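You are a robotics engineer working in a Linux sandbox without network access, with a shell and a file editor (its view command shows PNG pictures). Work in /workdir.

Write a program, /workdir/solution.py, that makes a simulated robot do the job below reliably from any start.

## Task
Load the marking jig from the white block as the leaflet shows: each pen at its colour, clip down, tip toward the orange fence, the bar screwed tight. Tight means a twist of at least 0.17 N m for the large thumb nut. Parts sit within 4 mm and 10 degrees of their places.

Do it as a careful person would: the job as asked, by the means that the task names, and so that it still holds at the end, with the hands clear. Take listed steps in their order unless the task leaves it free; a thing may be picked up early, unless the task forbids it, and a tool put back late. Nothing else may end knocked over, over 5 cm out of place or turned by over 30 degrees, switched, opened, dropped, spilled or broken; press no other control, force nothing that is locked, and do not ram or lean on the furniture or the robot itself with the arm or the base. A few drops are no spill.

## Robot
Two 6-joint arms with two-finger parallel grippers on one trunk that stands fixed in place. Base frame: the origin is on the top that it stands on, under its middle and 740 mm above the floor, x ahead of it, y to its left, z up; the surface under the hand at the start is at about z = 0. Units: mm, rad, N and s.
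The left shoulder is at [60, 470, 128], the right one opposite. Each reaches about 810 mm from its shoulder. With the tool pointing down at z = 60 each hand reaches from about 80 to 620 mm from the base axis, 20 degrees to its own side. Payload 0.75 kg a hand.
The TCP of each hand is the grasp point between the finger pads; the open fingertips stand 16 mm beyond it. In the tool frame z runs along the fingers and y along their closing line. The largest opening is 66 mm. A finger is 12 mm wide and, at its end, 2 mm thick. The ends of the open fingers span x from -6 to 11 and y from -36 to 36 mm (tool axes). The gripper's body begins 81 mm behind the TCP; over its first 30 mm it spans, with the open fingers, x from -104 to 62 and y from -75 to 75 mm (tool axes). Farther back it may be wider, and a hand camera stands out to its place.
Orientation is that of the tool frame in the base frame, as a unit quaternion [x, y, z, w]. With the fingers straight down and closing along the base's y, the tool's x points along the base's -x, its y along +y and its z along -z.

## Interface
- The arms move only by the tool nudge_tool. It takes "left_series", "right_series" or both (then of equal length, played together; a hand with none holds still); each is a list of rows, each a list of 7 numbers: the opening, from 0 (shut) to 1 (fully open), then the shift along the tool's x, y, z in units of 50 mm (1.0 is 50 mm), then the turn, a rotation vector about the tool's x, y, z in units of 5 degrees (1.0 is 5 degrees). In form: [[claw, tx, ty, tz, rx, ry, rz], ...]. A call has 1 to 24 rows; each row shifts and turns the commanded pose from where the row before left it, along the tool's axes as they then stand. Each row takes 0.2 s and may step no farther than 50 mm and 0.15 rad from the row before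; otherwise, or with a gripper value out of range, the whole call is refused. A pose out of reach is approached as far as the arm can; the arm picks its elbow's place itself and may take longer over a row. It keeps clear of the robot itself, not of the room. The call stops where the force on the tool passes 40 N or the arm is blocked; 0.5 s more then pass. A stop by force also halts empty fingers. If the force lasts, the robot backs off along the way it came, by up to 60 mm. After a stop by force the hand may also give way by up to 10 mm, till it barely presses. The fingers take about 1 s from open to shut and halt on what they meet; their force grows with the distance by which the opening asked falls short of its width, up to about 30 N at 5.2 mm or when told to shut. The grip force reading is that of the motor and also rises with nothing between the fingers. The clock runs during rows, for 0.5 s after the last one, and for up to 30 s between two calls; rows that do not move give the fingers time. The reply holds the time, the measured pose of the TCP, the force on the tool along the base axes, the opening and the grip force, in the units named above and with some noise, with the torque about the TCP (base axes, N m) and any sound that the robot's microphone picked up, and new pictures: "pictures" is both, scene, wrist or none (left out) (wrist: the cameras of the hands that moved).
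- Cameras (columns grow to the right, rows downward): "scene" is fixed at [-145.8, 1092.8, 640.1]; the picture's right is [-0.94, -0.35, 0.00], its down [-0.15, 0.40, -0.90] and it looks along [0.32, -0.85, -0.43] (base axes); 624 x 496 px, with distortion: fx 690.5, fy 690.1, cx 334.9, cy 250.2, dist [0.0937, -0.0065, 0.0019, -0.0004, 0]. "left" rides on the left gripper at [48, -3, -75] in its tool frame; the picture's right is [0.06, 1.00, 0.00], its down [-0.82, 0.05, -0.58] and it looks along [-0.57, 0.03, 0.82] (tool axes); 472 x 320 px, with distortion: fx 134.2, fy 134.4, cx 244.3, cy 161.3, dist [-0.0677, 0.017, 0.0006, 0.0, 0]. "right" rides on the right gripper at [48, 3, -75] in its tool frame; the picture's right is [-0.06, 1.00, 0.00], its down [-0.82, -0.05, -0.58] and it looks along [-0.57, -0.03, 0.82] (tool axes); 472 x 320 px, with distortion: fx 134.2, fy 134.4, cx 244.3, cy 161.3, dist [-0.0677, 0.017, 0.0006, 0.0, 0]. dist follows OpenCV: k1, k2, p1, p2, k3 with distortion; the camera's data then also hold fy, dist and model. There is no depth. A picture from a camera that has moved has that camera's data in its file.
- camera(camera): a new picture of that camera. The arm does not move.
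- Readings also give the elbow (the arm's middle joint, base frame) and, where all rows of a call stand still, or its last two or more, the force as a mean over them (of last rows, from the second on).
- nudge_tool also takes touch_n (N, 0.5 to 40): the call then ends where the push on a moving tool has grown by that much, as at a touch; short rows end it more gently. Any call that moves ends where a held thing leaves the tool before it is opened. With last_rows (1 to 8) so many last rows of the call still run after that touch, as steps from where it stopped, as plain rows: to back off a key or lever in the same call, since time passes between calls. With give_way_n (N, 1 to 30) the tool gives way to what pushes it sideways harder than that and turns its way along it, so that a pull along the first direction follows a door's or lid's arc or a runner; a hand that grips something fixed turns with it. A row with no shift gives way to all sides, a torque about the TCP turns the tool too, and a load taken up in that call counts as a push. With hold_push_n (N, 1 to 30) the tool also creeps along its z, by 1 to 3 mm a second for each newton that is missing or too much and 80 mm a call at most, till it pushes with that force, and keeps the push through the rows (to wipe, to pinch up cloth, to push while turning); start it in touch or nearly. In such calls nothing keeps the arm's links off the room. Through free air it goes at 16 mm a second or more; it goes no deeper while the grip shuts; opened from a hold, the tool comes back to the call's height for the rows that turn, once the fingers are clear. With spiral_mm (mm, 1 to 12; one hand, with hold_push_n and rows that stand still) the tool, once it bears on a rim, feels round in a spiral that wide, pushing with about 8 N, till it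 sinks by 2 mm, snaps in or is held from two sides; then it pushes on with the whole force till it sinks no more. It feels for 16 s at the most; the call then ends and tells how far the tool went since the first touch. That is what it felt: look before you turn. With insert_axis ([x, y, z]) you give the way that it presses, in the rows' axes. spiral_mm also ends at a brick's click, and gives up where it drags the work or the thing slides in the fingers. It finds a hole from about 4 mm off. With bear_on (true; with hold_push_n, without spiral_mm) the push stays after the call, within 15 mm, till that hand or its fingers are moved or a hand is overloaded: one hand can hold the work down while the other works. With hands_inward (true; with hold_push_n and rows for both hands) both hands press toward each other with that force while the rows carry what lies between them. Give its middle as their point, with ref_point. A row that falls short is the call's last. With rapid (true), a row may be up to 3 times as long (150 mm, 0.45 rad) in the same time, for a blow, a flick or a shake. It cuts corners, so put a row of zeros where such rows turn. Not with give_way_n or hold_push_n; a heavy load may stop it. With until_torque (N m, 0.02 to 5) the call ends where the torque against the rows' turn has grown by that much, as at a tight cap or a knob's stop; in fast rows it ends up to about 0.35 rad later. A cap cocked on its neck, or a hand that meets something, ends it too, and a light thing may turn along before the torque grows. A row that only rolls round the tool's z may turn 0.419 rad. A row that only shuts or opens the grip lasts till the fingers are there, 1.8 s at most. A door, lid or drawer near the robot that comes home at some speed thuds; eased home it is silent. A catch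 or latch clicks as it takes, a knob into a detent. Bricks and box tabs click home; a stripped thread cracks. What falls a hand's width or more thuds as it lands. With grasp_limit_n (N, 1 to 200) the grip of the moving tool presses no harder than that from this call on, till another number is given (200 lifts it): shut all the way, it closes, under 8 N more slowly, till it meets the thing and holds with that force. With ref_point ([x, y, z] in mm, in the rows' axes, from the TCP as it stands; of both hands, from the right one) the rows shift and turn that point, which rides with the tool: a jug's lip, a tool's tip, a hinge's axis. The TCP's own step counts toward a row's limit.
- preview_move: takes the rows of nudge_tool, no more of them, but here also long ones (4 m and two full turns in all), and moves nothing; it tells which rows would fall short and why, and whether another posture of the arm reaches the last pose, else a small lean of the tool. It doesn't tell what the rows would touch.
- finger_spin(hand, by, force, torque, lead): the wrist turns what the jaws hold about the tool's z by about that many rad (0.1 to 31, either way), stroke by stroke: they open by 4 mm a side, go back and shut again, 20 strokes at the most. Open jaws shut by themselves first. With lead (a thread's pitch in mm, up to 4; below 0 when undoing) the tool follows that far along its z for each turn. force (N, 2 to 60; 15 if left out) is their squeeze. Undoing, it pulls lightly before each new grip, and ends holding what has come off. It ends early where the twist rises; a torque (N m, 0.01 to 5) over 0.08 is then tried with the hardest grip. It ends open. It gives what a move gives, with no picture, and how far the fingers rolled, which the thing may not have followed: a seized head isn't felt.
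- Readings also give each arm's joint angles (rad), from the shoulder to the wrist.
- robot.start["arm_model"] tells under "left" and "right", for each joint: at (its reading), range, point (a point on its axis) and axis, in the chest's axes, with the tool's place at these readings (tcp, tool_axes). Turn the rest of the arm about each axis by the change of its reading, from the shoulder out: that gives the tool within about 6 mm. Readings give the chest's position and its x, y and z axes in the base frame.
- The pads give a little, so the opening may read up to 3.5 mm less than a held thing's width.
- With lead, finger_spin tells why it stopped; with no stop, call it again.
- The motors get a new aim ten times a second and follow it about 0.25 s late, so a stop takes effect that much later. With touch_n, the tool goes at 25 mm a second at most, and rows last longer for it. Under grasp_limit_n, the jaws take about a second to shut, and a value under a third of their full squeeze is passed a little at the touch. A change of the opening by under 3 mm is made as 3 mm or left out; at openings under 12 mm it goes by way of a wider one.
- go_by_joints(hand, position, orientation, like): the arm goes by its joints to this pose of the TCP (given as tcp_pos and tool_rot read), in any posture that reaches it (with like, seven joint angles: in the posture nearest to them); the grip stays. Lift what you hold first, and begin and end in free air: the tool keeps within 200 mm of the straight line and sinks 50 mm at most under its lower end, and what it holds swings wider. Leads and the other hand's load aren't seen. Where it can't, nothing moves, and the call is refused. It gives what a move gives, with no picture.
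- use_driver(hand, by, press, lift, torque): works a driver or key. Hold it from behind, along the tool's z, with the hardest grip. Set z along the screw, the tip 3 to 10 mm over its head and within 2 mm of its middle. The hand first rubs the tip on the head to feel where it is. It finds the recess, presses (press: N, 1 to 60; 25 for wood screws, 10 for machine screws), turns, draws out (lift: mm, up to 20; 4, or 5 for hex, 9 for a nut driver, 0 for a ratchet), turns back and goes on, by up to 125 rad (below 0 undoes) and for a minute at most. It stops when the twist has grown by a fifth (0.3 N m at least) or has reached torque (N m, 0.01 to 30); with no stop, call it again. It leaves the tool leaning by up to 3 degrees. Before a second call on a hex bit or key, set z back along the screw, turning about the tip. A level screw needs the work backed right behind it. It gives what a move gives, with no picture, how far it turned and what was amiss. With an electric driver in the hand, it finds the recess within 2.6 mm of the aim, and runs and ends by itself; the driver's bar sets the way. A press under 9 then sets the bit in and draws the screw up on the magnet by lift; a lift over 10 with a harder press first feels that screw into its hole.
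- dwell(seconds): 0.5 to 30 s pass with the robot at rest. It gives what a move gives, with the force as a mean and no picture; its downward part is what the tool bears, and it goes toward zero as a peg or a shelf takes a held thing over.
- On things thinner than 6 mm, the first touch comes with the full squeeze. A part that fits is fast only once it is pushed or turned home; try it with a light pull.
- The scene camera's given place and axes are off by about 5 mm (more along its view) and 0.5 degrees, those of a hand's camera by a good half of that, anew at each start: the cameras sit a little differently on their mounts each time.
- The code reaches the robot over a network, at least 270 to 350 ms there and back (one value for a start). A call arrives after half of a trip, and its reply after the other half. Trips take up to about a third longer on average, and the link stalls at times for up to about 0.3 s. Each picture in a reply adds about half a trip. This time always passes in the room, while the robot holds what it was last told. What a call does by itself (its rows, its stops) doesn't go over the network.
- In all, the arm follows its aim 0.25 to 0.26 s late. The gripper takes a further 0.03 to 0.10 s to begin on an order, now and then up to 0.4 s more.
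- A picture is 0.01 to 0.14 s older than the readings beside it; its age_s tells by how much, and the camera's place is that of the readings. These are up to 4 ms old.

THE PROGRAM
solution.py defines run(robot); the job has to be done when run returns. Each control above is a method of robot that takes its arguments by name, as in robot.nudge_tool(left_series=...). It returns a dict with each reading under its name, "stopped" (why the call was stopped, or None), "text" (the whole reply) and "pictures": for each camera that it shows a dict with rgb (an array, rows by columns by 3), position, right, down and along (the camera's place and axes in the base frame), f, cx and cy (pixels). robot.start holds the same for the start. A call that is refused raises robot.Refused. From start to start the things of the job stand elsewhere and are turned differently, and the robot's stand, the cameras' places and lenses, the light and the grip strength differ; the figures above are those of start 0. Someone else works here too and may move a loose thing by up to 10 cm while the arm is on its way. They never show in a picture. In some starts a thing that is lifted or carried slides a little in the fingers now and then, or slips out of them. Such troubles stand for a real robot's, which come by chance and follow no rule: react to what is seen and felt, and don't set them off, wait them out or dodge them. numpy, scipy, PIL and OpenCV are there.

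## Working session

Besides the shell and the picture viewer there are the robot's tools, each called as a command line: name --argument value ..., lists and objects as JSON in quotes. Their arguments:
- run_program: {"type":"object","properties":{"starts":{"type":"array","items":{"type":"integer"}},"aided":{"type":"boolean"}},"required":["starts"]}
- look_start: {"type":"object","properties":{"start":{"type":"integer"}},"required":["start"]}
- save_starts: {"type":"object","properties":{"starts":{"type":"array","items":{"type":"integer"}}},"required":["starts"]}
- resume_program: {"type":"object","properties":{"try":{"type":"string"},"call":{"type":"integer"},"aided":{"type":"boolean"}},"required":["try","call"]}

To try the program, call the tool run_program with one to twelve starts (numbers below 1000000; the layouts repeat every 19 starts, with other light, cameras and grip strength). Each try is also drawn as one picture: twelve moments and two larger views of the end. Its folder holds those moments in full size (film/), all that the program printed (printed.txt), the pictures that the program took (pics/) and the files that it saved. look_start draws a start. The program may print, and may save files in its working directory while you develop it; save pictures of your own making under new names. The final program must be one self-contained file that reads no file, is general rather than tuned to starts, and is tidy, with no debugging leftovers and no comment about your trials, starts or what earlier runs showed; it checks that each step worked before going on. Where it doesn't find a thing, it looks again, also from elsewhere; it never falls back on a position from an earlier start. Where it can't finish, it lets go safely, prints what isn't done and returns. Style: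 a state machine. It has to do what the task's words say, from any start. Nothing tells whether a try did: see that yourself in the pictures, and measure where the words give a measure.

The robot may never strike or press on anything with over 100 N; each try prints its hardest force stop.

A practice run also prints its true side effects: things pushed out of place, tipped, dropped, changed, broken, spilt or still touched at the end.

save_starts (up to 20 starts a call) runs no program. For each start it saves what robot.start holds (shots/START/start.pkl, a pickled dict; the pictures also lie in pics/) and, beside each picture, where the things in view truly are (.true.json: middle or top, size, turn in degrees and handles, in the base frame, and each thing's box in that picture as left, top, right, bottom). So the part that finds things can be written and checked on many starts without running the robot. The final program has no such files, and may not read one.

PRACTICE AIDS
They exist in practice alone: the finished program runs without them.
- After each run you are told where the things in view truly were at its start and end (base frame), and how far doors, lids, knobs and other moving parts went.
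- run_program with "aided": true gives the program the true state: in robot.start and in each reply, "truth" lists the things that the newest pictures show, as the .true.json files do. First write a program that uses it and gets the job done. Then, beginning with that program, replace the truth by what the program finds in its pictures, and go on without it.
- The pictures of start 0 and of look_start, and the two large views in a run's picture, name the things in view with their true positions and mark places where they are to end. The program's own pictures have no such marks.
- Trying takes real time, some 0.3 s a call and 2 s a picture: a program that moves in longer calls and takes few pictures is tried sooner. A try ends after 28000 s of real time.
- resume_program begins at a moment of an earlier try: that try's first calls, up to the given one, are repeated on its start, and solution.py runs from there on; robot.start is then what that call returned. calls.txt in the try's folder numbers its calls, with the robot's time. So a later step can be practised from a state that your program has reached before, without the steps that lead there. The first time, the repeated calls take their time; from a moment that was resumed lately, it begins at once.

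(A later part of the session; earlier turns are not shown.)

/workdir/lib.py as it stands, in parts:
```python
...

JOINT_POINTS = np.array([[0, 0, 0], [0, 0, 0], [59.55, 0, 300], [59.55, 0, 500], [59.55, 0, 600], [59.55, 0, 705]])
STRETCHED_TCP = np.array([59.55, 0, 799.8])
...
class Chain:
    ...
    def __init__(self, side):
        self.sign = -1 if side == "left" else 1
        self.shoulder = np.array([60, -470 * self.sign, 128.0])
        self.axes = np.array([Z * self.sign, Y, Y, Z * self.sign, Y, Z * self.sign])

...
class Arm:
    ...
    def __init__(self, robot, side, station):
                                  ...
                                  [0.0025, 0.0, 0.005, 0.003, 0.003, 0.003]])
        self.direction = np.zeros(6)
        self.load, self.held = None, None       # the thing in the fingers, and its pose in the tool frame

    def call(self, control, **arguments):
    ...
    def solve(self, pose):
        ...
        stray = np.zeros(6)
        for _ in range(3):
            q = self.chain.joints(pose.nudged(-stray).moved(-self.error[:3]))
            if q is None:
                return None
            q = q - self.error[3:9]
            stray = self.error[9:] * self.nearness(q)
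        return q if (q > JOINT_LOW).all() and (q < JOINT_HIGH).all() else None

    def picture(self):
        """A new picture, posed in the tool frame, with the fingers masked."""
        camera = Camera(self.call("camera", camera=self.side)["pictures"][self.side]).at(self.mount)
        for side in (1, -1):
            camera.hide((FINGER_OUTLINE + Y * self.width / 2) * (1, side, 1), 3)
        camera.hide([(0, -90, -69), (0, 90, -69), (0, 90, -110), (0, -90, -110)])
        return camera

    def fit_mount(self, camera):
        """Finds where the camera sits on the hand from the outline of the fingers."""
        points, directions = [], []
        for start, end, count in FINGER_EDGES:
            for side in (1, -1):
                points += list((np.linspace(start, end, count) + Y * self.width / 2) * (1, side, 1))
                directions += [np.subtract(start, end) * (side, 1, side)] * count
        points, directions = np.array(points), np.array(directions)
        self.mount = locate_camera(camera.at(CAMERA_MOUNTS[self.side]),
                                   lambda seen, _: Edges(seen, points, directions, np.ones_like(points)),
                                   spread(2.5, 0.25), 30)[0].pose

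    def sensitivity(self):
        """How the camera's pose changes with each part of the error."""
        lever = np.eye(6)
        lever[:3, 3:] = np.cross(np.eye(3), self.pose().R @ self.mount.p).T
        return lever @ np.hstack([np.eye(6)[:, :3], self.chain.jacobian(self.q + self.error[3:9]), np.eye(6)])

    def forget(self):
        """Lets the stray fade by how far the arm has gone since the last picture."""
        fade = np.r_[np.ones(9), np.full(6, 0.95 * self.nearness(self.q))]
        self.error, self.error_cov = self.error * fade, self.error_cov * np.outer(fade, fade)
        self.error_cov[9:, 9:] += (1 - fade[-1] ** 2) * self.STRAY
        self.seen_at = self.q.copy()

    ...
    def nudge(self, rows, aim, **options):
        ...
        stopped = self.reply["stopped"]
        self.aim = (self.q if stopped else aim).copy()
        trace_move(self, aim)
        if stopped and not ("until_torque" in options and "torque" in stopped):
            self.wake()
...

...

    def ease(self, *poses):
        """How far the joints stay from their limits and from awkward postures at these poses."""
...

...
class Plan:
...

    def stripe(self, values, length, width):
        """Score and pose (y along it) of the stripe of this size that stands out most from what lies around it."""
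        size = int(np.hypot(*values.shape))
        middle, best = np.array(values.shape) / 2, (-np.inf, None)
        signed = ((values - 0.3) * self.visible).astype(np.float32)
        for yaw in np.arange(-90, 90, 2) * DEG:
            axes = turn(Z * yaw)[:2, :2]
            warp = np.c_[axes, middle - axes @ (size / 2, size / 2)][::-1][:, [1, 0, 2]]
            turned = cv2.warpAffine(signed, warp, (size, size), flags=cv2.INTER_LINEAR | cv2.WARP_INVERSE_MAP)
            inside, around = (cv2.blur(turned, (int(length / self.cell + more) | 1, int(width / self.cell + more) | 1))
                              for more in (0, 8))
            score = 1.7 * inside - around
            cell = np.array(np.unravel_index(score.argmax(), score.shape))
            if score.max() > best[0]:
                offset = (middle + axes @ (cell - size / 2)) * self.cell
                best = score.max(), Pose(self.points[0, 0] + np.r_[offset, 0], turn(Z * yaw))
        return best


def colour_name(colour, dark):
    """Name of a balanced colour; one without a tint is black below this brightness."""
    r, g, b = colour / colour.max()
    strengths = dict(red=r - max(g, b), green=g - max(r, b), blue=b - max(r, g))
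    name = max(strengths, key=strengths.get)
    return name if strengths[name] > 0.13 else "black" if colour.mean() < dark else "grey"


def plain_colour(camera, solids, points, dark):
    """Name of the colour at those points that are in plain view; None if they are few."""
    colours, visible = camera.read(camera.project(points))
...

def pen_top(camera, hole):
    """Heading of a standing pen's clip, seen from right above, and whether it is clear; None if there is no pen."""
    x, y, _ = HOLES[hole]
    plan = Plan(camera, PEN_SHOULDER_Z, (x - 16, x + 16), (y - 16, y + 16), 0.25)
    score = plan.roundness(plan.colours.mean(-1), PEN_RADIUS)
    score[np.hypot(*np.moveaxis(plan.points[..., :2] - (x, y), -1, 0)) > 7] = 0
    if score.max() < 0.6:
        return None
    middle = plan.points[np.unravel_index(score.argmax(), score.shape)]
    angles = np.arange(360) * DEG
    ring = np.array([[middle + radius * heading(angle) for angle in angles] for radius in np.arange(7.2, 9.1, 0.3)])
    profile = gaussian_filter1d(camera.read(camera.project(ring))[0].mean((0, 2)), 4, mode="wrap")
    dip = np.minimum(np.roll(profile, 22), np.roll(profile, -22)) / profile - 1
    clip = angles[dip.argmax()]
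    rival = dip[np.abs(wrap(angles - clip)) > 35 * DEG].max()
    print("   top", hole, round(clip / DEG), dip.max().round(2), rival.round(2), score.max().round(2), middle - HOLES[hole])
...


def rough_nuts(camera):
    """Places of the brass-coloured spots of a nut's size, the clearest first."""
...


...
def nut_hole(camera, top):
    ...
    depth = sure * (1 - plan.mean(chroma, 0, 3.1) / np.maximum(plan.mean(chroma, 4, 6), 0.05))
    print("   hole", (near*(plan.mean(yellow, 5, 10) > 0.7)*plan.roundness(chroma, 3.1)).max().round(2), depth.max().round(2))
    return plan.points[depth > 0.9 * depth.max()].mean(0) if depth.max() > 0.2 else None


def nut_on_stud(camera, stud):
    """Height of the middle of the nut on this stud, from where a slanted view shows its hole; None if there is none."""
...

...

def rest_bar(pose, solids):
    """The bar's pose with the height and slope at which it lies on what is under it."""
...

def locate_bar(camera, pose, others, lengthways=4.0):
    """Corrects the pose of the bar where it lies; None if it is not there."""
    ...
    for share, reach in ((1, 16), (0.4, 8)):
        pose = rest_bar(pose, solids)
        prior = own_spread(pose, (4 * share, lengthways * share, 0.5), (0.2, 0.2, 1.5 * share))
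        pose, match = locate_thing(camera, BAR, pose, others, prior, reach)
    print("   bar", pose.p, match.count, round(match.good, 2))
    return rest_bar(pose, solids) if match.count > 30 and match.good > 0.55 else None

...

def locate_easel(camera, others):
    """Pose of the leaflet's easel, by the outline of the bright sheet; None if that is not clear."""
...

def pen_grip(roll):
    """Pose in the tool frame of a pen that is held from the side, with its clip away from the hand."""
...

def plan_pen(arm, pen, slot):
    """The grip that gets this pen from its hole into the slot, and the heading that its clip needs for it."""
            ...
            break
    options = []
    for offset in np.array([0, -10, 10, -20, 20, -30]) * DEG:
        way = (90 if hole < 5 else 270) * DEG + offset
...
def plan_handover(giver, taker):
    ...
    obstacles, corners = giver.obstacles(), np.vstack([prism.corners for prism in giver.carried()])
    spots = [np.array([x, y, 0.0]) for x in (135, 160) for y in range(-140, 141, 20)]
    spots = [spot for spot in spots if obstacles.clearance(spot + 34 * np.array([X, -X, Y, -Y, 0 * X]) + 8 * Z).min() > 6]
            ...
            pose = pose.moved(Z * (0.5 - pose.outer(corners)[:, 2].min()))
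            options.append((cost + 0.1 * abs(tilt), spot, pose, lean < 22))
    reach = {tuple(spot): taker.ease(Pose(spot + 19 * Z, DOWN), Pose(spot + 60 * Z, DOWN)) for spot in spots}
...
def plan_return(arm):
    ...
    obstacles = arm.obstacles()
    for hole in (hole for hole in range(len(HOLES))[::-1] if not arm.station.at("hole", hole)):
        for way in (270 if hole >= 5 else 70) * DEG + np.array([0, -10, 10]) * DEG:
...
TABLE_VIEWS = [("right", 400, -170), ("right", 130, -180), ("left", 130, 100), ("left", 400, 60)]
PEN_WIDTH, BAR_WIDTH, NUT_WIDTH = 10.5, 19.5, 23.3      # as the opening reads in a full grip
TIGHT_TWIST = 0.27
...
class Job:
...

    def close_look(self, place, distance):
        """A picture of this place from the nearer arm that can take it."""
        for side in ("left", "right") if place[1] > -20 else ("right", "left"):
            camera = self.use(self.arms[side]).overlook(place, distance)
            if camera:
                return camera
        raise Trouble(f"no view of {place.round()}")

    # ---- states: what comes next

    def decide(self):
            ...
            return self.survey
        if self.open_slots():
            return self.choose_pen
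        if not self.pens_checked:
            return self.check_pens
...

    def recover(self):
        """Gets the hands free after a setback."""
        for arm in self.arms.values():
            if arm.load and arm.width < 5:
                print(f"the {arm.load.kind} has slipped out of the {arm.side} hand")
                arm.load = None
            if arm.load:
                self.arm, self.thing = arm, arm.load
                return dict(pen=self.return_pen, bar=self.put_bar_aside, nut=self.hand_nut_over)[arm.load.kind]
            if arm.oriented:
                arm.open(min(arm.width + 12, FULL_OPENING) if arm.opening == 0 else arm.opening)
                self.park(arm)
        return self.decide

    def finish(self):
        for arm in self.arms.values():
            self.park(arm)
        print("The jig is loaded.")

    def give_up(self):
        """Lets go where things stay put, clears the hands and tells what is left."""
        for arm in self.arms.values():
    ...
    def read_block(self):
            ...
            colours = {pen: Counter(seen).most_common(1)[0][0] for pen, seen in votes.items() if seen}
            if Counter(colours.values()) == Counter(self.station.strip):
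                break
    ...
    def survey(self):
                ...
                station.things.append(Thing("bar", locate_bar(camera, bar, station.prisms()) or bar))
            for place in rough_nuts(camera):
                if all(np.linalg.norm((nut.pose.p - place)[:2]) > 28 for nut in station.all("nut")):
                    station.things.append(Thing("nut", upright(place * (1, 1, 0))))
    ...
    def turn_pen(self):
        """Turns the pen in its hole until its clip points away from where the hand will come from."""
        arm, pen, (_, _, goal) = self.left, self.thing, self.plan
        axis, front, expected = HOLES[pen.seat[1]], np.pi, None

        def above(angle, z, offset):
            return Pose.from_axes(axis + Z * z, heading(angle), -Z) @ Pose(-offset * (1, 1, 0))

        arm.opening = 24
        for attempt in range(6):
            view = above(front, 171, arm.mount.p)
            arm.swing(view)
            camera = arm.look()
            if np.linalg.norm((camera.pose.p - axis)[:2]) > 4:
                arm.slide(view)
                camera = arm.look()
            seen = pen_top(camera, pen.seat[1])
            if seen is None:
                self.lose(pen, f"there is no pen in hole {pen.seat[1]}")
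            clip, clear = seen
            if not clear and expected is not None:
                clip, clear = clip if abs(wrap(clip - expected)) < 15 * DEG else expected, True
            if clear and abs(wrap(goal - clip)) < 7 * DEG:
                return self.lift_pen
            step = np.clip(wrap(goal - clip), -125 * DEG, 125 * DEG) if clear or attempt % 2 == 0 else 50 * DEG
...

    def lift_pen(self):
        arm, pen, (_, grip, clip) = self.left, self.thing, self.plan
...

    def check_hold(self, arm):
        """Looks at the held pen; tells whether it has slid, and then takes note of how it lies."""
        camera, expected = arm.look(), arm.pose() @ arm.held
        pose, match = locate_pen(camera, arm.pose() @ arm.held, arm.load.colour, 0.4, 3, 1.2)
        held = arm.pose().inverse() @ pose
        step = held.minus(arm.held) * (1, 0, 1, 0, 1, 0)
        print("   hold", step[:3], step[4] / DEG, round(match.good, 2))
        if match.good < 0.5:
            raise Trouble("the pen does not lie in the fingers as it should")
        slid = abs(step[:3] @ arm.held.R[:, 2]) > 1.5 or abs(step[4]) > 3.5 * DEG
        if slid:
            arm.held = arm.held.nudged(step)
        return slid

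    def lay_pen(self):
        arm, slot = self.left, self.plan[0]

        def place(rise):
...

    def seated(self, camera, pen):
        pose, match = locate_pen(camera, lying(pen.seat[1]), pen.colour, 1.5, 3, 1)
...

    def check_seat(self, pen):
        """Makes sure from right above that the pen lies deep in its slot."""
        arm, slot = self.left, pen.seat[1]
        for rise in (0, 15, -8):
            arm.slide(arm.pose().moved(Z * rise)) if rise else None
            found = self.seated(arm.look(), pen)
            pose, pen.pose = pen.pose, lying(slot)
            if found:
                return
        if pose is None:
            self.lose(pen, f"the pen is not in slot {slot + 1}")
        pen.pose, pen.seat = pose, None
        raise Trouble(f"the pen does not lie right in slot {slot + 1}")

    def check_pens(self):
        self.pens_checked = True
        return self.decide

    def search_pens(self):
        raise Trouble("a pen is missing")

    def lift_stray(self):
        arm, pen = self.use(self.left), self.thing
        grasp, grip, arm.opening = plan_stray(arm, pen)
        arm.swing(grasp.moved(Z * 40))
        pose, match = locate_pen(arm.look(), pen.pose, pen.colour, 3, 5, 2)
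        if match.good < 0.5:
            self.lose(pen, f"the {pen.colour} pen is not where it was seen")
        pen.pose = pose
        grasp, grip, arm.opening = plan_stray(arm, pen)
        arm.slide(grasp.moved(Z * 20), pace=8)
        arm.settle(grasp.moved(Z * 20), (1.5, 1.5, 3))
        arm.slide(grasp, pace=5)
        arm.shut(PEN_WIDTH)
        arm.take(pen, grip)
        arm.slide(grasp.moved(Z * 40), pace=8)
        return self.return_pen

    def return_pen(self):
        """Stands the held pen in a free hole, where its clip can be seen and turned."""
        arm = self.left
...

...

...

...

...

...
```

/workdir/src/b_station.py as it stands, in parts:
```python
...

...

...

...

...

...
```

```bash
cd /workdir; cp -r src old/src_b; python3 - <<'E'
def edit(p,*pairs):
    s=open(p).read()
    for a,b in pairs:
        if isinstance(a,tuple):
            i=s.index(a[0]); j=s.index(a[1],i) if a[1] else len(s); s=s[:i]+b+s[j:]
        else:
            assert s.count(a)==1,(p,a,s.count(a)); s=s.replace(a,b)
    open(p,'w').write(s)
open('tmp/ed.py','w').write(open(__file__).read() if False else '''def edit(p,*pairs):
    s=open(p).read()
    for a,b in pairs:
        if isinstance(a,tuple):
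            i=s.index(a[0]); j=s.index(a[1],i) if a[1] else len(s); s=s[:i]+b+s[j:]
        else:
            assert s.count(a)==1,(p,a,s.count(a)); s=s.replace(a,b)
    open(p,'w').write(s)
''')
edit('src/b_station.py',
(("        return self.prisms(but) + [Prism(wedge","    def locate("),'''        return self.prisms(but) + [Prism(wedge - Y * 330, Y * 660, "white").placed(self.easel),
                                   Prism(wedge + (485, -380, 0), Y * -500, "white"),
                                   box((222, 440), (-800, -355), (0, 35), "white"),
                                   box((240, 420), (-800, -377), (0, 110), "white")]

'''),
("    def fixed(self):",'''    def free_holes(self):
        return [hole for hole in range(len(HOLES)) if not self.at("hole", hole)]

    def fixed(self):'''),
("NUT_STARTED_Z, NUT_HOME_Z = 60.8, 54.8","NUT_STARTED_Z, NUT_HOME_Z = 60.5, 54.7"))
edit('src/c_arm.py',
('''        self.aim = (self.q if stopped else aim).copy()
        trace_move(self, aim)
''','''        if "out of reach" in self.reply["text"]:
            stopped = f"the {self.side} hand fell short of its aim"
            self.foot_radius += 6
        self.aim = (self.q if stopped else aim).copy()
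        trace_move(self, aim)
'''),
("        self.direction = np.zeros(6)\n","        self.direction = np.zeros(6)\n        self.foot_radius = 102                  # how far the hand keeps from the axis of either arm's foot\n"),
(("    def obstacles(self, but=None):","    def ease("),'''    def obstacles(self, but=None):
        """All that the hand must keep off; a pen that is missing may stand in any free hole."""
        body = POLE + [post(SHOULDER[0], y, self.foot_radius - slimmer, (0, top), "black")
                       for y in (SHOULDER[1], -SHOULDER[1]) for slimmer, top in ((0, 110), (40, 170))]
        prisms = self.station.obstacles(but) + [prism.placed(Pose(self.error[:3])) for prism in body]
        if len(self.station.all("pen")) + bool(self.load and self.load.kind == "pen") < len(HOLES):
            prisms += [prism.placed(standing(hole, 0)) for hole in self.station.free_holes() for prism in SHAPES["pen"]]
        return Solids(prisms)

'''),
("JOINT_POINTS = np","SHOULDER = np.array([60.0, 470, 128])\nJOINT_POINTS = np"),
("np.array([60, -470 * self.sign, 128.0])","SHOULDER * (1, -self.sign, 1)"),
)
edit('src/d_sight.py',
(("    def stripe(self","def colour_name"),'''    def stripe(self, values, length, width):
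        """Score and pose (y along it) of the stripe of this size that stands out most from what lies around it."""
        size = int(np.hypot(*values.shape))
        middle, best = np.array(values.shape) / 2, (-np.inf, None)
        signed = ((values - 0.3) * self.visible).astype(np.float32)
        for yaw in np.arange(-90, 90, 2) * DEG:
            axes = turn(Z * yaw)[:2, :2]
            warp = np.c_[axes, middle - axes @ (size / 2, size / 2)][::-1][:, [1, 0, 2]]
            turned = cv2.warpAffine(signed, warp, (size, size), flags=cv2.INTER_LINEAR | cv2.WARP_INVERSE_MAP)
            inside, around = (cv2.blur(turned, (int(length / self.cell + more) | 1, int(width / self.cell + more) | 1))
                              for more in (0, 8))
            score = 1.7 * inside - around
            cell = np.array(np.unravel_index(score.argmax(), score.shape))
            if score.max() > best[0]:
                offset = (middle + axes @ (cell - size / 2)) * self.cell
                best = score.max(), Pose(self.points[0, 0] + np.r_[offset, 0], turn(Z * yaw))
        return best

    def sketch(self, eye, prisms):
        """The colours that these prisms should give, painted from the lowest to the highest."""
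        colours = np.ones_like(self.colours)
        for prism in sorted(prisms, key=lambda prism: prism.corners[:, 2].max()):
            flat = eye + (prism.corners - eye) * (eye - self.points[0, 0])[2] / np.maximum(eye[2] - prism.corners[:, 2:], 10)
            cells = ((flat - self.points[0, 0])[:, 1::-1] / self.cell).round().astype(np.int32)
            cv2.fillConvexPoly(colours, cv2.convexHull(cells), np.divide(PAINT[prism.paint], PAINT["table"]).tolist())
        return colours


'''),
(("def pen_top","def rough_nuts"),'''def pen_top(camera, hole):
    """Middle of a standing pen's top, seen from right above, and for each degree about it how much a clip
    darkens the block there; None if there is no pen."""
    x, y, _ = HOLES[hole]
    plan = Plan(camera, PEN_SHOULDER_Z, (x - 18, x + 18), (y - 18, y + 18), 0.25)
    score = plan.roundness(plan.colours.mean(-1), PEN_RADIUS) * (np.linalg.norm(plan.points[..., :2] - (x, y), axis=-1) < 9)
    if score.max() < 0.6:
        return None
    middle = plan.points[np.unravel_index(score.argmax(), score.shape)]
    ring = np.array([[middle + radius * heading(angle * DEG) for angle in range(360)] for radius in np.arange(7.2, 9.1, 0.3)])
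    profile = gaussian_filter1d(camera.read(camera.project(ring))[0].mean((0, 2)), 4, mode="wrap")
    return middle, np.minimum(np.roll(profile, 22), np.roll(profile, -22)) / profile - 1


'''),
('''    print("   hole", (near*(plan.mean(yellow, 5, 10) > 0.7)*plan.roundness(chroma, 3.1)).max().round(2), depth.max().round(2))
''',''),
("depth.max() > 0.2 else","depth.max() > 0.15 else"),
("def nut_on_stud",'''def nut_is_flipped(camera, hole):
    """Whether a slanted view shows the narrow collar about this hole, rather than the wide head."""
    plan, yellow, _ = nut_plan(camera, hole)
    rim = hole + 10.9 * unit((hole - camera.pose.p) * (1, 1, 0))
    print("   rim", yellow[np.linalg.norm(plan.points - rim, axis=-1) < 0.8].mean().round(2))
    return yellow[np.linalg.norm(plan.points - rim, axis=-1) < 0.8].mean() < 0.6


def nut_on_stud'''),
(("def rest_bar","def locate_bar"),'''def at_rest(pose, solids, length, radius):
    """The pose of a rod (y along it) with the height and slope at which it lies on what is under it."""
    steps = np.linspace(-length / 2, length / 2, 80)
    heights = np.max([solids.heights(pose.outer(steps[:, None] * Y + side * X)) for side in (-4, 0, 4)], 0)
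    slope = min(np.linspace(-0.5, 0.5, 201), key=lambda slope: (heights - slope * steps).max() + abs(slope))
    across = np.cross(pose.R[:, 1], Z)
    middle = np.r_[pose.p[:2], (heights - slope * steps).max() + radius]
    return Pose.from_axes(middle, across, np.cross(across, np.cross(Z, across) + Z * slope))


'''),
("        pose = rest_bar(pose, solids)\n","        pose = at_rest(pose, solids, 316, BAR_HALF)\n"),
("return rest_bar(pose, solids) if","return at_rest(pose, solids, 316, BAR_HALF) if"),
("def locate_easel",'''def rough_pens(camera, prisms, middle, span):
    """Poses (y along them) of the stripes of a pen's size that the known prisms do not explain, the clearest first."""
    plan = Plan(camera, 20, (middle[0] - span, min(middle[0] + span, 520)), (middle[1] - span, middle[1] + span), 1.5)
    sketch, near = plan.sketch(camera.pose.p, prisms), np.ones((5, 5))
    low, high = cv2.erode(sketch, near), cv2.dilate(sketch, near)
    odd = np.maximum(0.45 * low - plan.colours, plan.colours - 1.25 * high).max(-1) / 0.1
    tinted = (np.ptp(plan.colours, axis=-1) - np.ptp(sketch, axis=-1)) / plan.colours.max(-1)
    tinted *= cv2.dilate(np.ptp(sketch, axis=-1), near) < 0.25
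    shade = plan.colours.mean(-1)
    ribbed = np.ptp([cv2.erode(shade, near), cv2.dilate(shade, near)], axis=0) / cv2.dilate(shade, near)
    ribbed *= cv2.dilate((high - low).max(-1), near) < 0.05
    values, poses = np.clip(np.max([odd, (tinted - 0.2) / 0.2, (ribbed - 0.12) / 0.2], 0), 0, 1), []
    while len(poses) < 3:
        score, pose = plan.stripe(values, 120, 11)
        print("   stripe", round(score, 2), pose.p, round(np.arctan2(*pose.R[1::-1, 1]) / DEG))
        if score < 0.15:
            break
        poses.append(pose)
        values[(np.abs(pose.inner(plan.points)[..., :2]) < (12, 75)).all(-1)] = 0
    return poses


def find_pen(camera, stripe, colour, solids):
    """Pose of the pen that lies about along this stripe, whichever way it points; None if there is none."""
    fits = []
    for way in (Y, -Y):
        pose = at_rest(stripe, solids, 116, PEN_RADIUS) @ Pose.from_axes((0, 0, 0), -Z, way)
        for across, along, pitch in ((4, 12, 4), (1.5, 4, 2)):
            pose, match = locate_pen(camera, pose, colour, across, along, pitch)
        fits.append((match.good * (match.count > 60), pose))
    good, pose = max(fits, key=lambda fit: fit[0])
    print("   pen", colour, [round(g, 2) for g, _ in fits], pose.p, pose.R[:, 2], lying_colour(camera, pose))
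    return pose if good > 0.6 else None


def lying_colour(camera, pose):
    points = facing(camera, pose).outer([(-5.5, side, z) for z in range(-48, 5, 4) for side in (-3.5, -2, 2, 3.5)])
    colours, visible = camera.read(camera.project(points))
    return colour_name(np.median(colours[visible > 0], 0) / balanced(camera), 0.34) if visible.sum() >= 10 else None


def locate_easel'''))
edit('src/e_grips.py',
("for hole in (hole for hole in range(len(HOLES))[::-1] if not arm.station.at(\"hole\", hole)):","for hole in reversed(arm.station.free_holes()):"),
("for y in range(-140, 141, 20)]","for y in range(-200, 201, 20)]"),
("options.append((cost + 0.1 * abs(tilt), spot,","options.append((cost + 0.1 * abs(tilt) + 0.02 * np.linalg.norm(spot - here), spot,"),
("    options = []\n    for spot, angle, tilt","    options, here = [], giver.pose().p\n    for spot, angle, tilt"))
edit('src/f_job.py',
("PEN_WIDTH, BAR_WIDTH",'''PEN_VIEWS = [("left", 300, 60), ("left", 300, 240), ("right", 300, -130)] + TABLE_VIEWS
PEN_WIDTH, BAR_WIDTH'''),
('''        if self.open_slots():
            return self.choose_pen
''','''        if self.open_slots():
            return self.lift_bar if self.bar_in_the_way() else self.choose_pen
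'''),
("    def close_look(",'''    def bar_in_the_way(self):
        points = [bar.pose.outer(y * Y) for bar in self.station.all("bar") for y in range(-160, 161, 20)]
        return any(WALL_X < x < FENCE_X - 10 and abs(y) < 130 for x, y, _ in points)

    def close_look('''),
('''            camera = self.use(self.arms[side]).overlook(place, distance)
            if camera:
                return camera
''','''            for further in (0, 40, 80):
                self.arms[side].opening = FULL_OPENING
                if camera := self.use(self.arms[side]).overlook(place, distance + further):
                    return camera
'''),
(("    def recover(self):","    def finish("),'''    def recover(self):
        """Gets the hands free after a setback."""
        reply = self.left.call("dwell", seconds=1.5)
        for arm in self.arms.values():
            arm.note(reply)
            if arm.load and arm.width < 5:
                print(f"the {arm.load.kind} has slipped out of the {arm.side} hand")
                self.pens_checked = False
                if arm.load.kind == "nut" and np.linalg.norm((arm.pose().p - STUDS[arm.side])[:2]) < 10:
                    arm.leave(36, started_nut(arm.side), ("stud", arm.side))
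                arm.load = None
            if arm.load:
                self.arm, self.thing = arm, arm.load
                return dict(pen=self.return_pen, bar=self.put_bar_aside, nut=self.hand_nut_over)[arm.load.kind]
        for arm in sorted(self.arms.values(), key=lambda arm: arm.pose().p[2]):
            if arm.oriented:
                arm.open(min(arm.width + 12, FULL_OPENING) if arm.opening == 0 else arm.opening)
                self.park(arm)
        return self.decide

'''),
('''            if Counter(colours.values()) == Counter(self.station.strip):''','''            if Counter(colours.get(pen, pen.colour) for pen in self.station.all("pen")) == Counter(self.station.strip):'''),
('''            for place in rough_nuts(camera):
                if all(''','''            for place in self.nut_places(camera):
                if all('''),
("    # ---- states: what comes next",'''    def nut_places(self, camera):
        """Where the picture shows nuts, apart from those on the studs."""
        camera = copy.copy(camera)
        for nut in self.station.all("nut"):
            for prism in nut.prisms() if nut.seat else []:
                camera.hide_prism(prism)
        return rough_nuts(camera)

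    def read_clip(self, hole):
        """Middle of the top of the pen in this hole and the heading of its clip; None if there is no pen."""
        arm, dips = self.left, np.zeros(360)
        arm.opening = 24
        views = [over(HOLES[hole], 171, front * DEG, arm.mount.p) for front in (180, 135, 225, 95)]
        for count, view in enumerate(view for view in views if arm.ease(view) > 0.02):
            arm.swing(view)
            camera = arm.look()
            if np.linalg.norm((camera.pose.p - HOLES[hole])[:2]) > 4:
                arm.slide(view)
                camera = arm.look()
            seen = pen_top(camera, hole)
            if seen is None and count == 0:
                return None
            if seen:
                middle, dips = seen[0], dips + seen[1]
            rival = np.roll(dips, 180 - dips.argmax())[np.abs(np.arange(360) - 180) > 35].max()
            print("   top", hole, dips.argmax(), dips.max().round(2), rival.round(2), middle - HOLES[hole])
            if dips.max() > max(0.12, 2 * rival):
                break
        return middle * (1, 1, 0), dips.argmax() * DEG

    # ---- states: what comes next'''),
(("        arm, pen, (_, _, goal) = self.left","    def lift_pen"),'''        arm, pen, (_, _, goal) = self.left, self.thing, self.plan
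        axis = HOLES[pen.seat[1]]
        for _ in range(5):
            seen = self.read_clip(pen.seat[1])
            if seen is None:
                self.lose(pen, f"there is no pen in hole {pen.seat[1]}")
            top, clip = seen
            if abs(wrap(goal - clip)) < 7 * DEG:
                return self.lift_pen
            step = np.clip(wrap(goal - clip), -125 * DEG, 125 * DEG)
            front = max((clip, clip + np.pi), key=lambda angle: min(0.3, arm.ease(
                *[over(axis, 137, angle + share * step) for share in np.linspace(0, 1, 12)])) - 0.01 * np.cos(angle))
            arm.swing(over(top, 171, front))
            arm.slide(over(top, 137, front), pace=8)
            arm.settle(over(top, 137, front), (2, 2, 3), (3, 3, 3))
            arm.shut(PEN_WIDTH, force=12)
            arm.slide(over(axis, 137, front + step))
            arm.open(24)
            arm.slide(over(axis, 171, front + step))
        raise Trouble("the pen's clip does not come round")

'''),
(("    def check_hold","    def lay_pen"),'''    def check_hold(self, arm):
        """Looks at the held pen; tells whether it has slid, and then takes note of how it lies."""
        camera, pose = arm.look(), arm.pose() @ arm.held
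        pose, match = locate_pen(camera, pose, arm.load.colour, 0.4, 3, 1.2)
        if match.good < 0.68:
            wide = locate_pen(camera, arm.pose() @ arm.held, arm.load.colour, 0.8, 10, 8)
            pose, match = max(wide, (pose, match), key=lambda fit: fit[1].good)
        step = (arm.pose().inverse() @ pose).minus(arm.held) * (1, 0, 1, 0, 1, 0)
        print("   hold", step[:3], round(step[4] / DEG, 1), round(match.good, 2))
        if match.good < 0.45:
            raise Trouble("the pen does not lie in the fingers as it should")
        slid = np.linalg.norm(step[:3]) > 1.5 or abs(step[4]) > 3 * DEG
        if slid:
            arm.held = arm.held.nudged(step)
        return slid

'''),
(("    def seated(","    def lift_stray"),'''    def check_seat(self, pen):
        """Makes sure from right above that the pen lies deep in its slot."""
        arm, slot = self.left, pen.seat[1]
        for rise in (15, -8, 0):
            pose, seated = pen_in_slot(arm.look(), slot, pen.colour)
            if seated:
                return
            arm.slide(arm.pose().moved(Z * rise))
        if pose is None:
            self.lose(pen, f"the pen is not in slot {slot + 1}")
        pen.pose, pen.seat = pose, None
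        raise Trouble(f"the pen does not lie right in slot {slot + 1}")

    def check_pens(self):
        """Looks over the row once more, before the bar covers it."""
        arm = self.use(self.left)
        if not self.station.at("studs", 0) and not self.bar_in_the_way():
            doubted = list(range(len(SLOT_Y)))
            while doubted:
                slot = doubted.pop()
                arm.opening = FULL_OPENING
                arm.swing((lying(slot) @ plan_slot(arm, slot).inverse()).moved(Z * 45))
                camera = self.check_seat(self.station.at("slot", slot))
        self.pens_checked = True
        return self.decide

    def search_pens(self):
        """Looks for a missing pen: in the free holes, then wherever it may lie."""
        station, pens = self.station, self.station.all("pen")
        if len(pens) == len(SLOT_Y):
            for pen in pens:
                pen.colour = None if pen.seat[0] == "hole" else pen.colour
            raise Trouble("the pens' colours do not match the strip")
        missing = list(Counter(station.strip) - Counter(pen.colour for pen in pens))
        self.use(self.left)
        for hole in station.free_holes():
            if self.read_clip(hole):
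                station.things.append(Thing("pen", standing(hole, 0), missing[0], ("hole", hole)))
                return self.decide
        shift, tried = 30 * (self.setbacks > 1) * heading(2.4 * self.setbacks), []
        for side, x, y in PEN_VIEWS:
            self.arms[side].opening = FULL_OPENING
            camera = self.use(self.arms[side]).overlook(shift + (x, y, 0), 290)
            for stripe in rough_pens(camera, station.prisms(), camera.pose.p, 220) if camera else []:
                if all(np.linalg.norm(stripe.p - place) > 20 for place in tried):
                    tried.append(stripe.p)
                    if pen := self.inspect(stripe.p, missing):
                        station.things.append(pen)
                        return self.decide
        raise Trouble("a pen is missing")

    def inspect(self, place, colours):
        """A pen of one of these colours that a close look shows about this place, if there is one."""
        with contextlib.suppress(Trouble):
            camera, prisms = self.close_look(place, 180), self.station.prisms()
            for stripe, colour in itertools.product(rough_pens(camera, prisms, place, 100), colours):
                pose = find_pen(camera, stripe, colour, Solids(prisms))
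                known = pose and any(np.linalg.norm((pen.pose.p - pose.p)[:2]) < 6 and pen.pose.p[2] > pose.p[2] - 6
                                     for pen in self.station.all("pen"))
                if pose and not known and lying_colour(camera, pose) == colour:
                    return Thing("pen", pose, colour)

'''),
('''            print("   bar height", height.round(1), arm.reply[arm.side + "_ft_force"])
''','''            print("   bar height", height.round(1), arm.reply[arm.side + "_ft_force"])
'''),
('''        arm.slide(arm.pose().moved(Z * 70), pace=8)
        return self.lay_bar''','''        arm.slide(arm.pose().moved(Z * 70), pace=8)
        return self.put_bar_aside if self.open_slots() or not self.pens_checked else self.lay_bar'''),
(("        for looker in (arm, watcher):","    def put_bar_aside"),'''        for looker in (arm, watcher):
            pose, match = locate_thing(looker.look(), BAR, seat, self.station.prisms(but=self.thing), spread((1, 1, 3), (1, 1, 0.5)), 10)
            print("   bar seat", pose.minus(seat) / [1, 1, 1, DEG, DEG, DEG], match.count, round(match.good, 2))
            if match.good > 0.35 and (np.abs(pose.minus(seat)) < (2, 2.5, 5.5, 2 * DEG, 1, DEG)).all():
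                return self.decide
        self.thing.seat = None
        raise Trouble("the bar does not lie on the studs")

'''),
(("        camera = self.close_look(nut.pose.p, 170)","    def hand_nut_over"),'''        for _ in range(3):
            camera = self.close_look(nut.pose.p, 170)
            places = [place for place in self.nut_places(camera) if np.linalg.norm((place - nut.pose.p)[:2]) < 30]
            place = min(places, key=lambda place: np.linalg.norm(place - nut.pose.p), default=nut.pose.p)
            if np.linalg.norm((place - nut.pose.p)[:2]) < 12:
                break
            nut.pose = Pose(place, nut.pose.R)
        pose = nut_from_above(camera, place, Solids(station.prisms(but=nut)))
        if pose is None:
            self.lose(nut, "the nut is not where it was seen")
        if nut.pose.R[2, 2] < -0.9 and pose.R[2, 2] > 0.9:
            pose = Pose(pose.p, nut.pose.R)
        nut.pose = pose
        arm, grasp, opening, straight = plan_nut(own, self.other(own), nut)
        self.use(arm).opening = opening
        print("   nut plan", pose.p, pose.R[:, 2], arm.side, straight, grasp.R[:, 2], grasp.R[:, 0], arm.opening)
        arm.swing(grasp @ Pose(-40 * Z))
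        grasp = grasp.moved(self.follow_nut(arm.look(), nut))
        arm.slide(grasp, pace=6)
        arm.settle(grasp)
        arm.shut(NUT_WIDTH)
        camera, held = arm.look(), grasp.inverse() @ nut.pose
        if straight:
            self.follow_nut(camera, nut)
            if nut_is_flipped(camera, nut.pose.p + NUT_HALF * Z):
                nut.pose = nut.pose @ rotation(X, np.pi)
                raise Trouble("the nut stands on its head")
        self.thing = nut
        arm.take(nut, Pose(arm.pose().inner(nut.pose.p) * (1, straight, 1), held.R))
        arm.slide(arm.pose().moved(Z * 45), pace=10)
        return self.set_nut if straight else self.hand_nut_over

    def follow_nut(self, camera, nut):
        """Corrects the place of a nut by its hole, if that faces up; returns the correction."""
        if abs(nut.pose.R[2, 2]) < 0.9:
            return np.zeros(3)
        hole = nut_hole(camera, nut.pose.p + NUT_HALF * Z)
        if hole is None:
            self.lose(nut, "the nut is no longer there")
        shift = hole - NUT_HALF * Z - nut.pose.p
        print("   nut shift", shift)
        nut.pose = nut.pose.moved(shift)
        return shift

'''),
('''        arm = self.use(self.arm)
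        pose, after = plan_handover''','''        """Sets the held nut down on the table, as upright as it can, where the stud's own arm can take it."""
        arm = self.use(self.arm)
        arm.slide(arm.pose().moved(Z * 12), pace=6)
        pose, after = plan_handover'''),
(("    def set_nut","def run(robot)"),'''    def watch_nut(self, arm):
        """Makes sure that the nut has not slid in the fingers."""
        camera = arm.look()
        top = arm.pose().outer(arm.held.p - NUT_HALF * Z)
        hole = nut_hole(camera, top)
        print("   hole in hand", None if hole is None else hole - top)
        if hole is None or np.linalg.norm(hole - top) > 1.2:
            raise Trouble("the nut has slid in the fingers")

    def set_nut(self):
        """Sets the nut on its stud, where it sinks by the length of the thread's lead-in."""
        arm = self.arm
        seat = started_nut(arm.side).p

        def place(rise):
            return Pose(seat + Z * rise - DOWN @ arm.held.p, DOWN)

        arm.swing(place(30))
        self.watch_nut(arm)
        for attempt in range(6):
            aside = 0.8 * min(attempt // 2, 1) * heading(2.4 * attempt)
            arm.slide(place(11).moved(aside), pace=4)
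            self.watch_nut(arm)
            arm.settle(place(9).moved(aside), (0.5, 0.5, 1.5), tries=8)
            arm.slide(place(0).moved(aside), pace=3)
            miss = arm.pose().outer(arm.held.p) - seat
            print("   nut on", miss)
            if miss[2] < 2.5:
                self.watch_nut(arm)
                arm.roll(arm.chain.sign * (2.7 * arm.chain.sign - arm.q[5]), 0.3)
                arm.leave(36, started_nut(arm.side), ("stud", arm.side))
                return self.screw_nut
        raise Trouble("the nut does not go onto the stud")

    def gauge_nut(self, arm, nut):
        """Measures how high the nut stands on its stud."""
        for _ in range(2):
            height = nut_on_stud(arm.look(), STUDS[arm.side])
            print("   height", height, nut.pose.p[2])
            if height and height < NUT_STARTED_Z + 3:
                nut.pose = Pose(STUDS[arm.side] + Z * max(height, NUT_HOME_Z))
                return
        self.lose(nut, f"the nut is not on the {arm.side} stud")

    def screw_nut(self):
        """Runs the nut down stroke by stroke, slowly near the end, and tightens it."""
        arm = self.use(self.arms[self.plan])
        nut, sign = self.station.at("stud", arm.side), arm.chain.sign
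        arm.opening = 36
        if np.linalg.norm(arm.pose().p - nut.pose.p) > 20:
            arm.swing(Pose(nut.pose.p + 40 * Z, DOWN))
            self.gauge_nut(arm, nut)
            arm.slide(Pose(nut.pose.p + NUT_DEPTH * Z, DOWN), pace=6)
        snug = False
        for stroke in range(16):
            arm.roll((-1.0 if snug else -2.8) - sign * arm.q[5], 0.4)
            if stroke % 4 == 0 or snug:
                self.gauge_nut(arm, nut)
            arm.settle(Pose.from_axes(nut.pose.p + NUT_DEPTH * Z, arm.pose().R[:, 0], -Z), (1, 1, 1.2))
            arm.shut(NUT_WIDTH)
            start = arm.q[5]
            if snug:
                free = arm.roll(1.2, 0.04, until_torque=TIGHT_TWIST)
            else:
                free = arm.roll(2.8 - sign * start, 0.4 if nut.pose.p[2] > NUT_HOME_Z + 1.2 else 0.12, until_torque=0.12)
            turns = sign * (arm.q[5] - start) / (2 * np.pi)
            nut.pose = Pose(nut.pose.p - Z * min(turns, nut.pose.p[2] - NUT_HOME_Z))
            print("   stroke", stroke, snug, free, round(turns, 3), nut.pose.p[2].round(2), arm.pose().p - STUDS[arm.side], arm.width, arm.reply[arm.side + "_torque"])
            arm.open(36)
            if snug and not free:
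                break
            snug = not free
        else:
            raise Trouble("the nut does not get tight")
        if nut.pose.p[2] > NUT_HOME_Z + 2:
            raise Trouble("the nut jams above the bar")
        self.tight.add(arm.side)
        arm.slide(arm.pose().moved(Z * 50))
        return self.decide


'''))
edit('src/b_station.py',("def balanced(",'''def started_nut(side):
    return Pose(STUDS[side] + Z * NUT_STARTED_Z)


def balanced('''))
edit('src/d_sight.py',("def rough_pens(",'''def pen_in_slot(camera, slot, colour):
    """Pose of the pen at this slot (None if none shows), and whether it lies deep in it."""
    pose, match = locate_pen(camera, lying(slot), colour, 1.5, 3, 1)
    miss = pose.minus(lying(slot))
    print("   seat", slot, miss / [1, 1, 1, DEG, DEG, DEG], round(match.good, 2), colour, lying_colour(camera, pose))
    if match.good < 0.55:
        return None, False
    return pose, (np.abs(miss) < (3.4, 1.6, 2.8, 1, 2.2 * DEG, 1.4 * DEG)).all()


def rough_pens('''))
edit('src/e_grips.py',("def pen_grip(",'''def over(place, z, front, point=1.5 * X):
    """Pose of the tool pointing down at this height, with its x at this heading and this point of it over the place."""
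    return Pose.from_axes(place + Z * z, heading(front), -Z) @ Pose(-point * (1, 1, 0))


def pen_grip('''),
(("def plan_pen(","    options = []"),'''def slot_roll(arm, slot):
    """How far the hand has to lean about a pen to reach this slot with it."""
    for roll in np.array([0, 5, 10, 15, 20]) * DEG:
        place = lying(slot) @ pen_grip(roll).inverse()
        if arm.ease(place, place.moved(Z * 50)) > 0.08:
            break
    return roll


def plan_pen(arm, pen, slot):
    """The grip that gets this pen from its hole into the slot, and the heading that its clip needs for it."""
    obstacles, hole, roll = arm.obstacles(but=pen), pen.seat[1], slot_roll(arm, slot)
'''))
E
./build.sh; cd tmp; cat > w7.py <<'E'
from lk import *
import lib,re
out=[]; lib.print=lambda *a,**k: out.append(a)
for s in (42,43,44,45,46,47):
    R=f'/workdir/runs/016_start{s}'
    L=open(R+'/log.txt').read().splitlines(); res={}
    for a,b in zip(L,L[1:]):
        if a.startswith('look') and b.startswith('   seat'):
            d=load(R,int(a.split()[1])); c=d['camera']; slot=int(re.search(r"(\d)\)",b).group(1))
            for t in d['things']:
                if t[4] and t[4][0]=='slot' and abs(t[4][1]-slot)<=2:
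                    p,ok=pen_in_slot(c,t[4][1],t[3]); o=out[-1]; k=abs(t[4][1]-slot)
                    res.setdefault(k,[]).append(ok)
                    if not ok or o[4]!=o[5]: print(s,slot,*o[1:])
    print(s,{k:(sum(v),len(v)) for k,v in res.items()})
E
time python3 w7.py
```

```text
42 1 2 [ 0.85  0.52  0.16 -0.   -0.41 -0.61] 0.85 blue None
42 0 1 [ 0.54 -0.14  0.26 -0.   -0.24 -0.24] 0.89 blue None
42 3 2 [ 0.8   0.34  0.58  0.   -0.35  0.04] 0.88 blue None
42 3 4 [ 1.35  0.53  0.16 -0.   -0.32 -0.57] 0.84 red None
42 6 6 [ 3.13 -0.08  4.91  0.   -3.76 -0.02] 0.83 green green
42 6 6 [ 3.04  0.15  5.04  0.   -3.95 -0.13] 0.87 green green
42 6 6 [ 2.89 -0.14  4.99  0.   -4.24  0.01] 0.82 green green
42 5 4 [ 1.36  0.48  0.35 -0.    0.13  0.01] 0.87 red None
42 5 6 [ 0.99  0.48  0.2   0.   -0.14 -0.6 ] 0.83 green None
42 8 9 [ 0.44 -0.48  0.44 -0.   -0.38  0.04] 0.81 grey None
42 7 6 [ 1.01 -0.05  0.14 -0.    0.1   0.56] 0.78 green None
42 7 8 [-0.27 -0.53  0.47 -0.   -0.17  0.25] 0.85 grey None
42 {0: (np.int64(10), 13), 1: (np.int64(9), 9), 2: (np.int64(11), 11)}
43 1 2 [ 1.21  0.47  0.74  0.   -0.34 -0.53] 0.85 blue None
43 0 2 [ 1.49 -0.27  0.21  0.   -0.21 -0.69] 0.78 blue None
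43 0 1 [ 0.68 -0.08  0.82  0.   -0.04 -0.35] 0.87 blue None
43 3 2 [ 1.59  0.06  0.19 -0.   -0.26  0.48] 0.79 blue None
43 3 4 [ 0.01  0.34  1.16 -0.   -0.62 -0.24] 0.84 red None
43 5 4 [ 0.26 -0.2   0.4  -0.   -0.79  0.36] 0.78 red None
43 5 6 [ 1.    0.14  1.03 -0.   -0.02 -0.37] 0.79 green None
43 8 6 [ 1.19  0.17  0.47 -0.   -0.05  0.51] 0.79 green None
43 8 9 [ 1.07  0.12  1.33 -0.    0.1  -0.52] 0.75 grey None
43 7 6 [ 1.21 -0.93  0.2   0.   -0.71  1.07] 0.85 green None
43 7 9 [ 1.24 -0.83  0.39 -0.   -0.4  -0.18] 0.78 grey None
43 7 8 [-0.52 -0.55  0.42 -0.   -0.77  0.28] 0.77 grey None
43 {0: (np.int64(10), 10), 1: (np.int64(9), 9), 2: (np.int64(8), 8)}
44 1 2 [ 2.64  0.14  0.45  0.   -0.11 -0.43] 0.81 blue None
44 0 1 [ 1.57 -0.13  0.54  0.   -0.37 -0.24] 0.85 blue None
44 3 2 [ 2.55  0.32  0.43  0.   -0.21  0.19] 0.87 blue None
44 3 4 [ 1.44  0.35  0.77 -0.   -0.24 -0.5 ] 0.88 red None
44 5 4 [ 1.49  0.36  0.29 -0.   -0.    0.2 ] 0.87 red None
44 5 6 [ 2.39  0.05  0.59 -0.   -0.33 -0.35] 0.81 green None
44 8 9 [ 2.14 -0.65  0.21 -0.   -0.14  0.11] 0.79 grey None
44 7 6 [ 2.57 -0.08  0.39 -0.    0.01  0.69] 0.84 green None
44 7 8 [ 1.6  -0.17  0.49  0.    0.1  -0.2 ] 0.72 grey None
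44 {0: (np.int64(10), 10), 1: (np.int64(9), 9), 2: (np.int64(8), 8)}
45 1 2 [ 1.3  -0.01 -0.1   0.    0.33 -0.42] 0.81 blue None
45 0 1 [ 0.39  0.27  1.23 -0.   -0.17 -0.51] 0.83 blue None
45 3 2 [ 0.55  0.74  0.57  0.   -0.2  -0.42] 0.75 blue None
45 3 4 [ 1.22  0.34  1.19  0.   -0.05 -0.19] 0.81 red None
45 5 4 [ 1.35  0.14  0.67  0.   -0.71 -0.07] 0.81 red None
45 5 6 [ 1.25  0.5   1.15  0.   -0.01 -0.39] 0.89 green None
45 8 9 [ 0.72 -0.11  0.8  -0.   -0.17 -0.49] 0.84 grey None
45 7 6 [ 1.89  0.23  0.37 -0.    0.12  0.05] 0.75 green None
45 7 8 [-0.15 -0.16  0.65  0.   -0.19  0.02] 0.86 grey None
45 {0: (np.int64(10), 10), 1: (np.int64(9), 9), 2: (np.int64(8), 8)}
46 1 2 [ 2.4   0.18  0.74  0.   -0.06 -0.19] 0.8 blue None
46 0 1 [ 1.34  0.41  1.49  0.   -0.11 -0.49] 0.83 blue None
46 3 2 [ 2.69 -0.29  0.21 -0.   -0.13  0.7 ] 0.8 blue None
46 3 4 [ 1.76  0.06  1.02 -0.    0.03 -0.15] 0.9 red None
46 5 4 [ 1.87  0.09  0.44  0.   -0.29  0.22] 0.8 red None
46 5 6 [ 1.1   0.06  0.16  0.   -0.03 -0.43] 0.87 green None
46 8 9 [-1.38 -0.53  0.37 -0.   -0.48  0.05] 0.65 grey None
46 7 6 [ 0.89 -0.27  0.33 -0.   -0.57  0.49] 0.83 green None
46 7 8 [ 0.03 -0.54  0.29 -0.   -0.33  0.08] 0.79 grey None
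46 {0: (np.int64(10), 10), 1: (np.int64(9), 9), 2: (np.int64(8), 8)}
47 1 2 [ 0.93  0.65  0.97  0.   -0.19 -0.7 ] 0.85 blue None
47 0 1 [-0.02 -0.28  0.26 -0.   -0.6   0.01] 0.81 blue None
47 3 2 [ 1.03  0.28  0.72 -0.   -0.15  0.13] 0.78 blue None
47 3 1 [ 0.06  0.42  0.26  0.   -0.38  0.12] 0.75 blue None
47 3 4 [-0.33 -0.01  0.08 -0.   -0.63 -0.37] 0.92 red None
47 6 4 [-0.39  0.51  0.33 -0.   -0.63 -0.07] 0.82 red None
47 5 4 [-1.   -0.03  0.33  0.   -0.75  0.26] 0.82 red None
47 5 6 [ 1.1   0.43  0.44 -0.   -0.52 -0.31] 0.82 green None
47 8 9 [-1.95 -0.19  0.65  0.   -0.95 -0.34] 0.83 grey None
47 7 6 [ 1.21  0.21  0.3  -0.    0.01  0.16] 0.82 green None
47 7 5 [-0.19  0.91  0.11  0.   -0.27 -0.01] 0.73 green None
47 7 9 [-0.74 -0.76  0.14  0.    0.23 -0.64] 0.68 grey None
47 7 8 [ 1.21 -0.43  0.38 -0.   -0.56  0.15] 0.73 grey None
47 {0: (np.int64(10), 10), 1: (np.int64(9), 9), 2: (np.int64(8), 8)}
real	0m53.545s
user	1m41.890s
sys	0m1.734s
```

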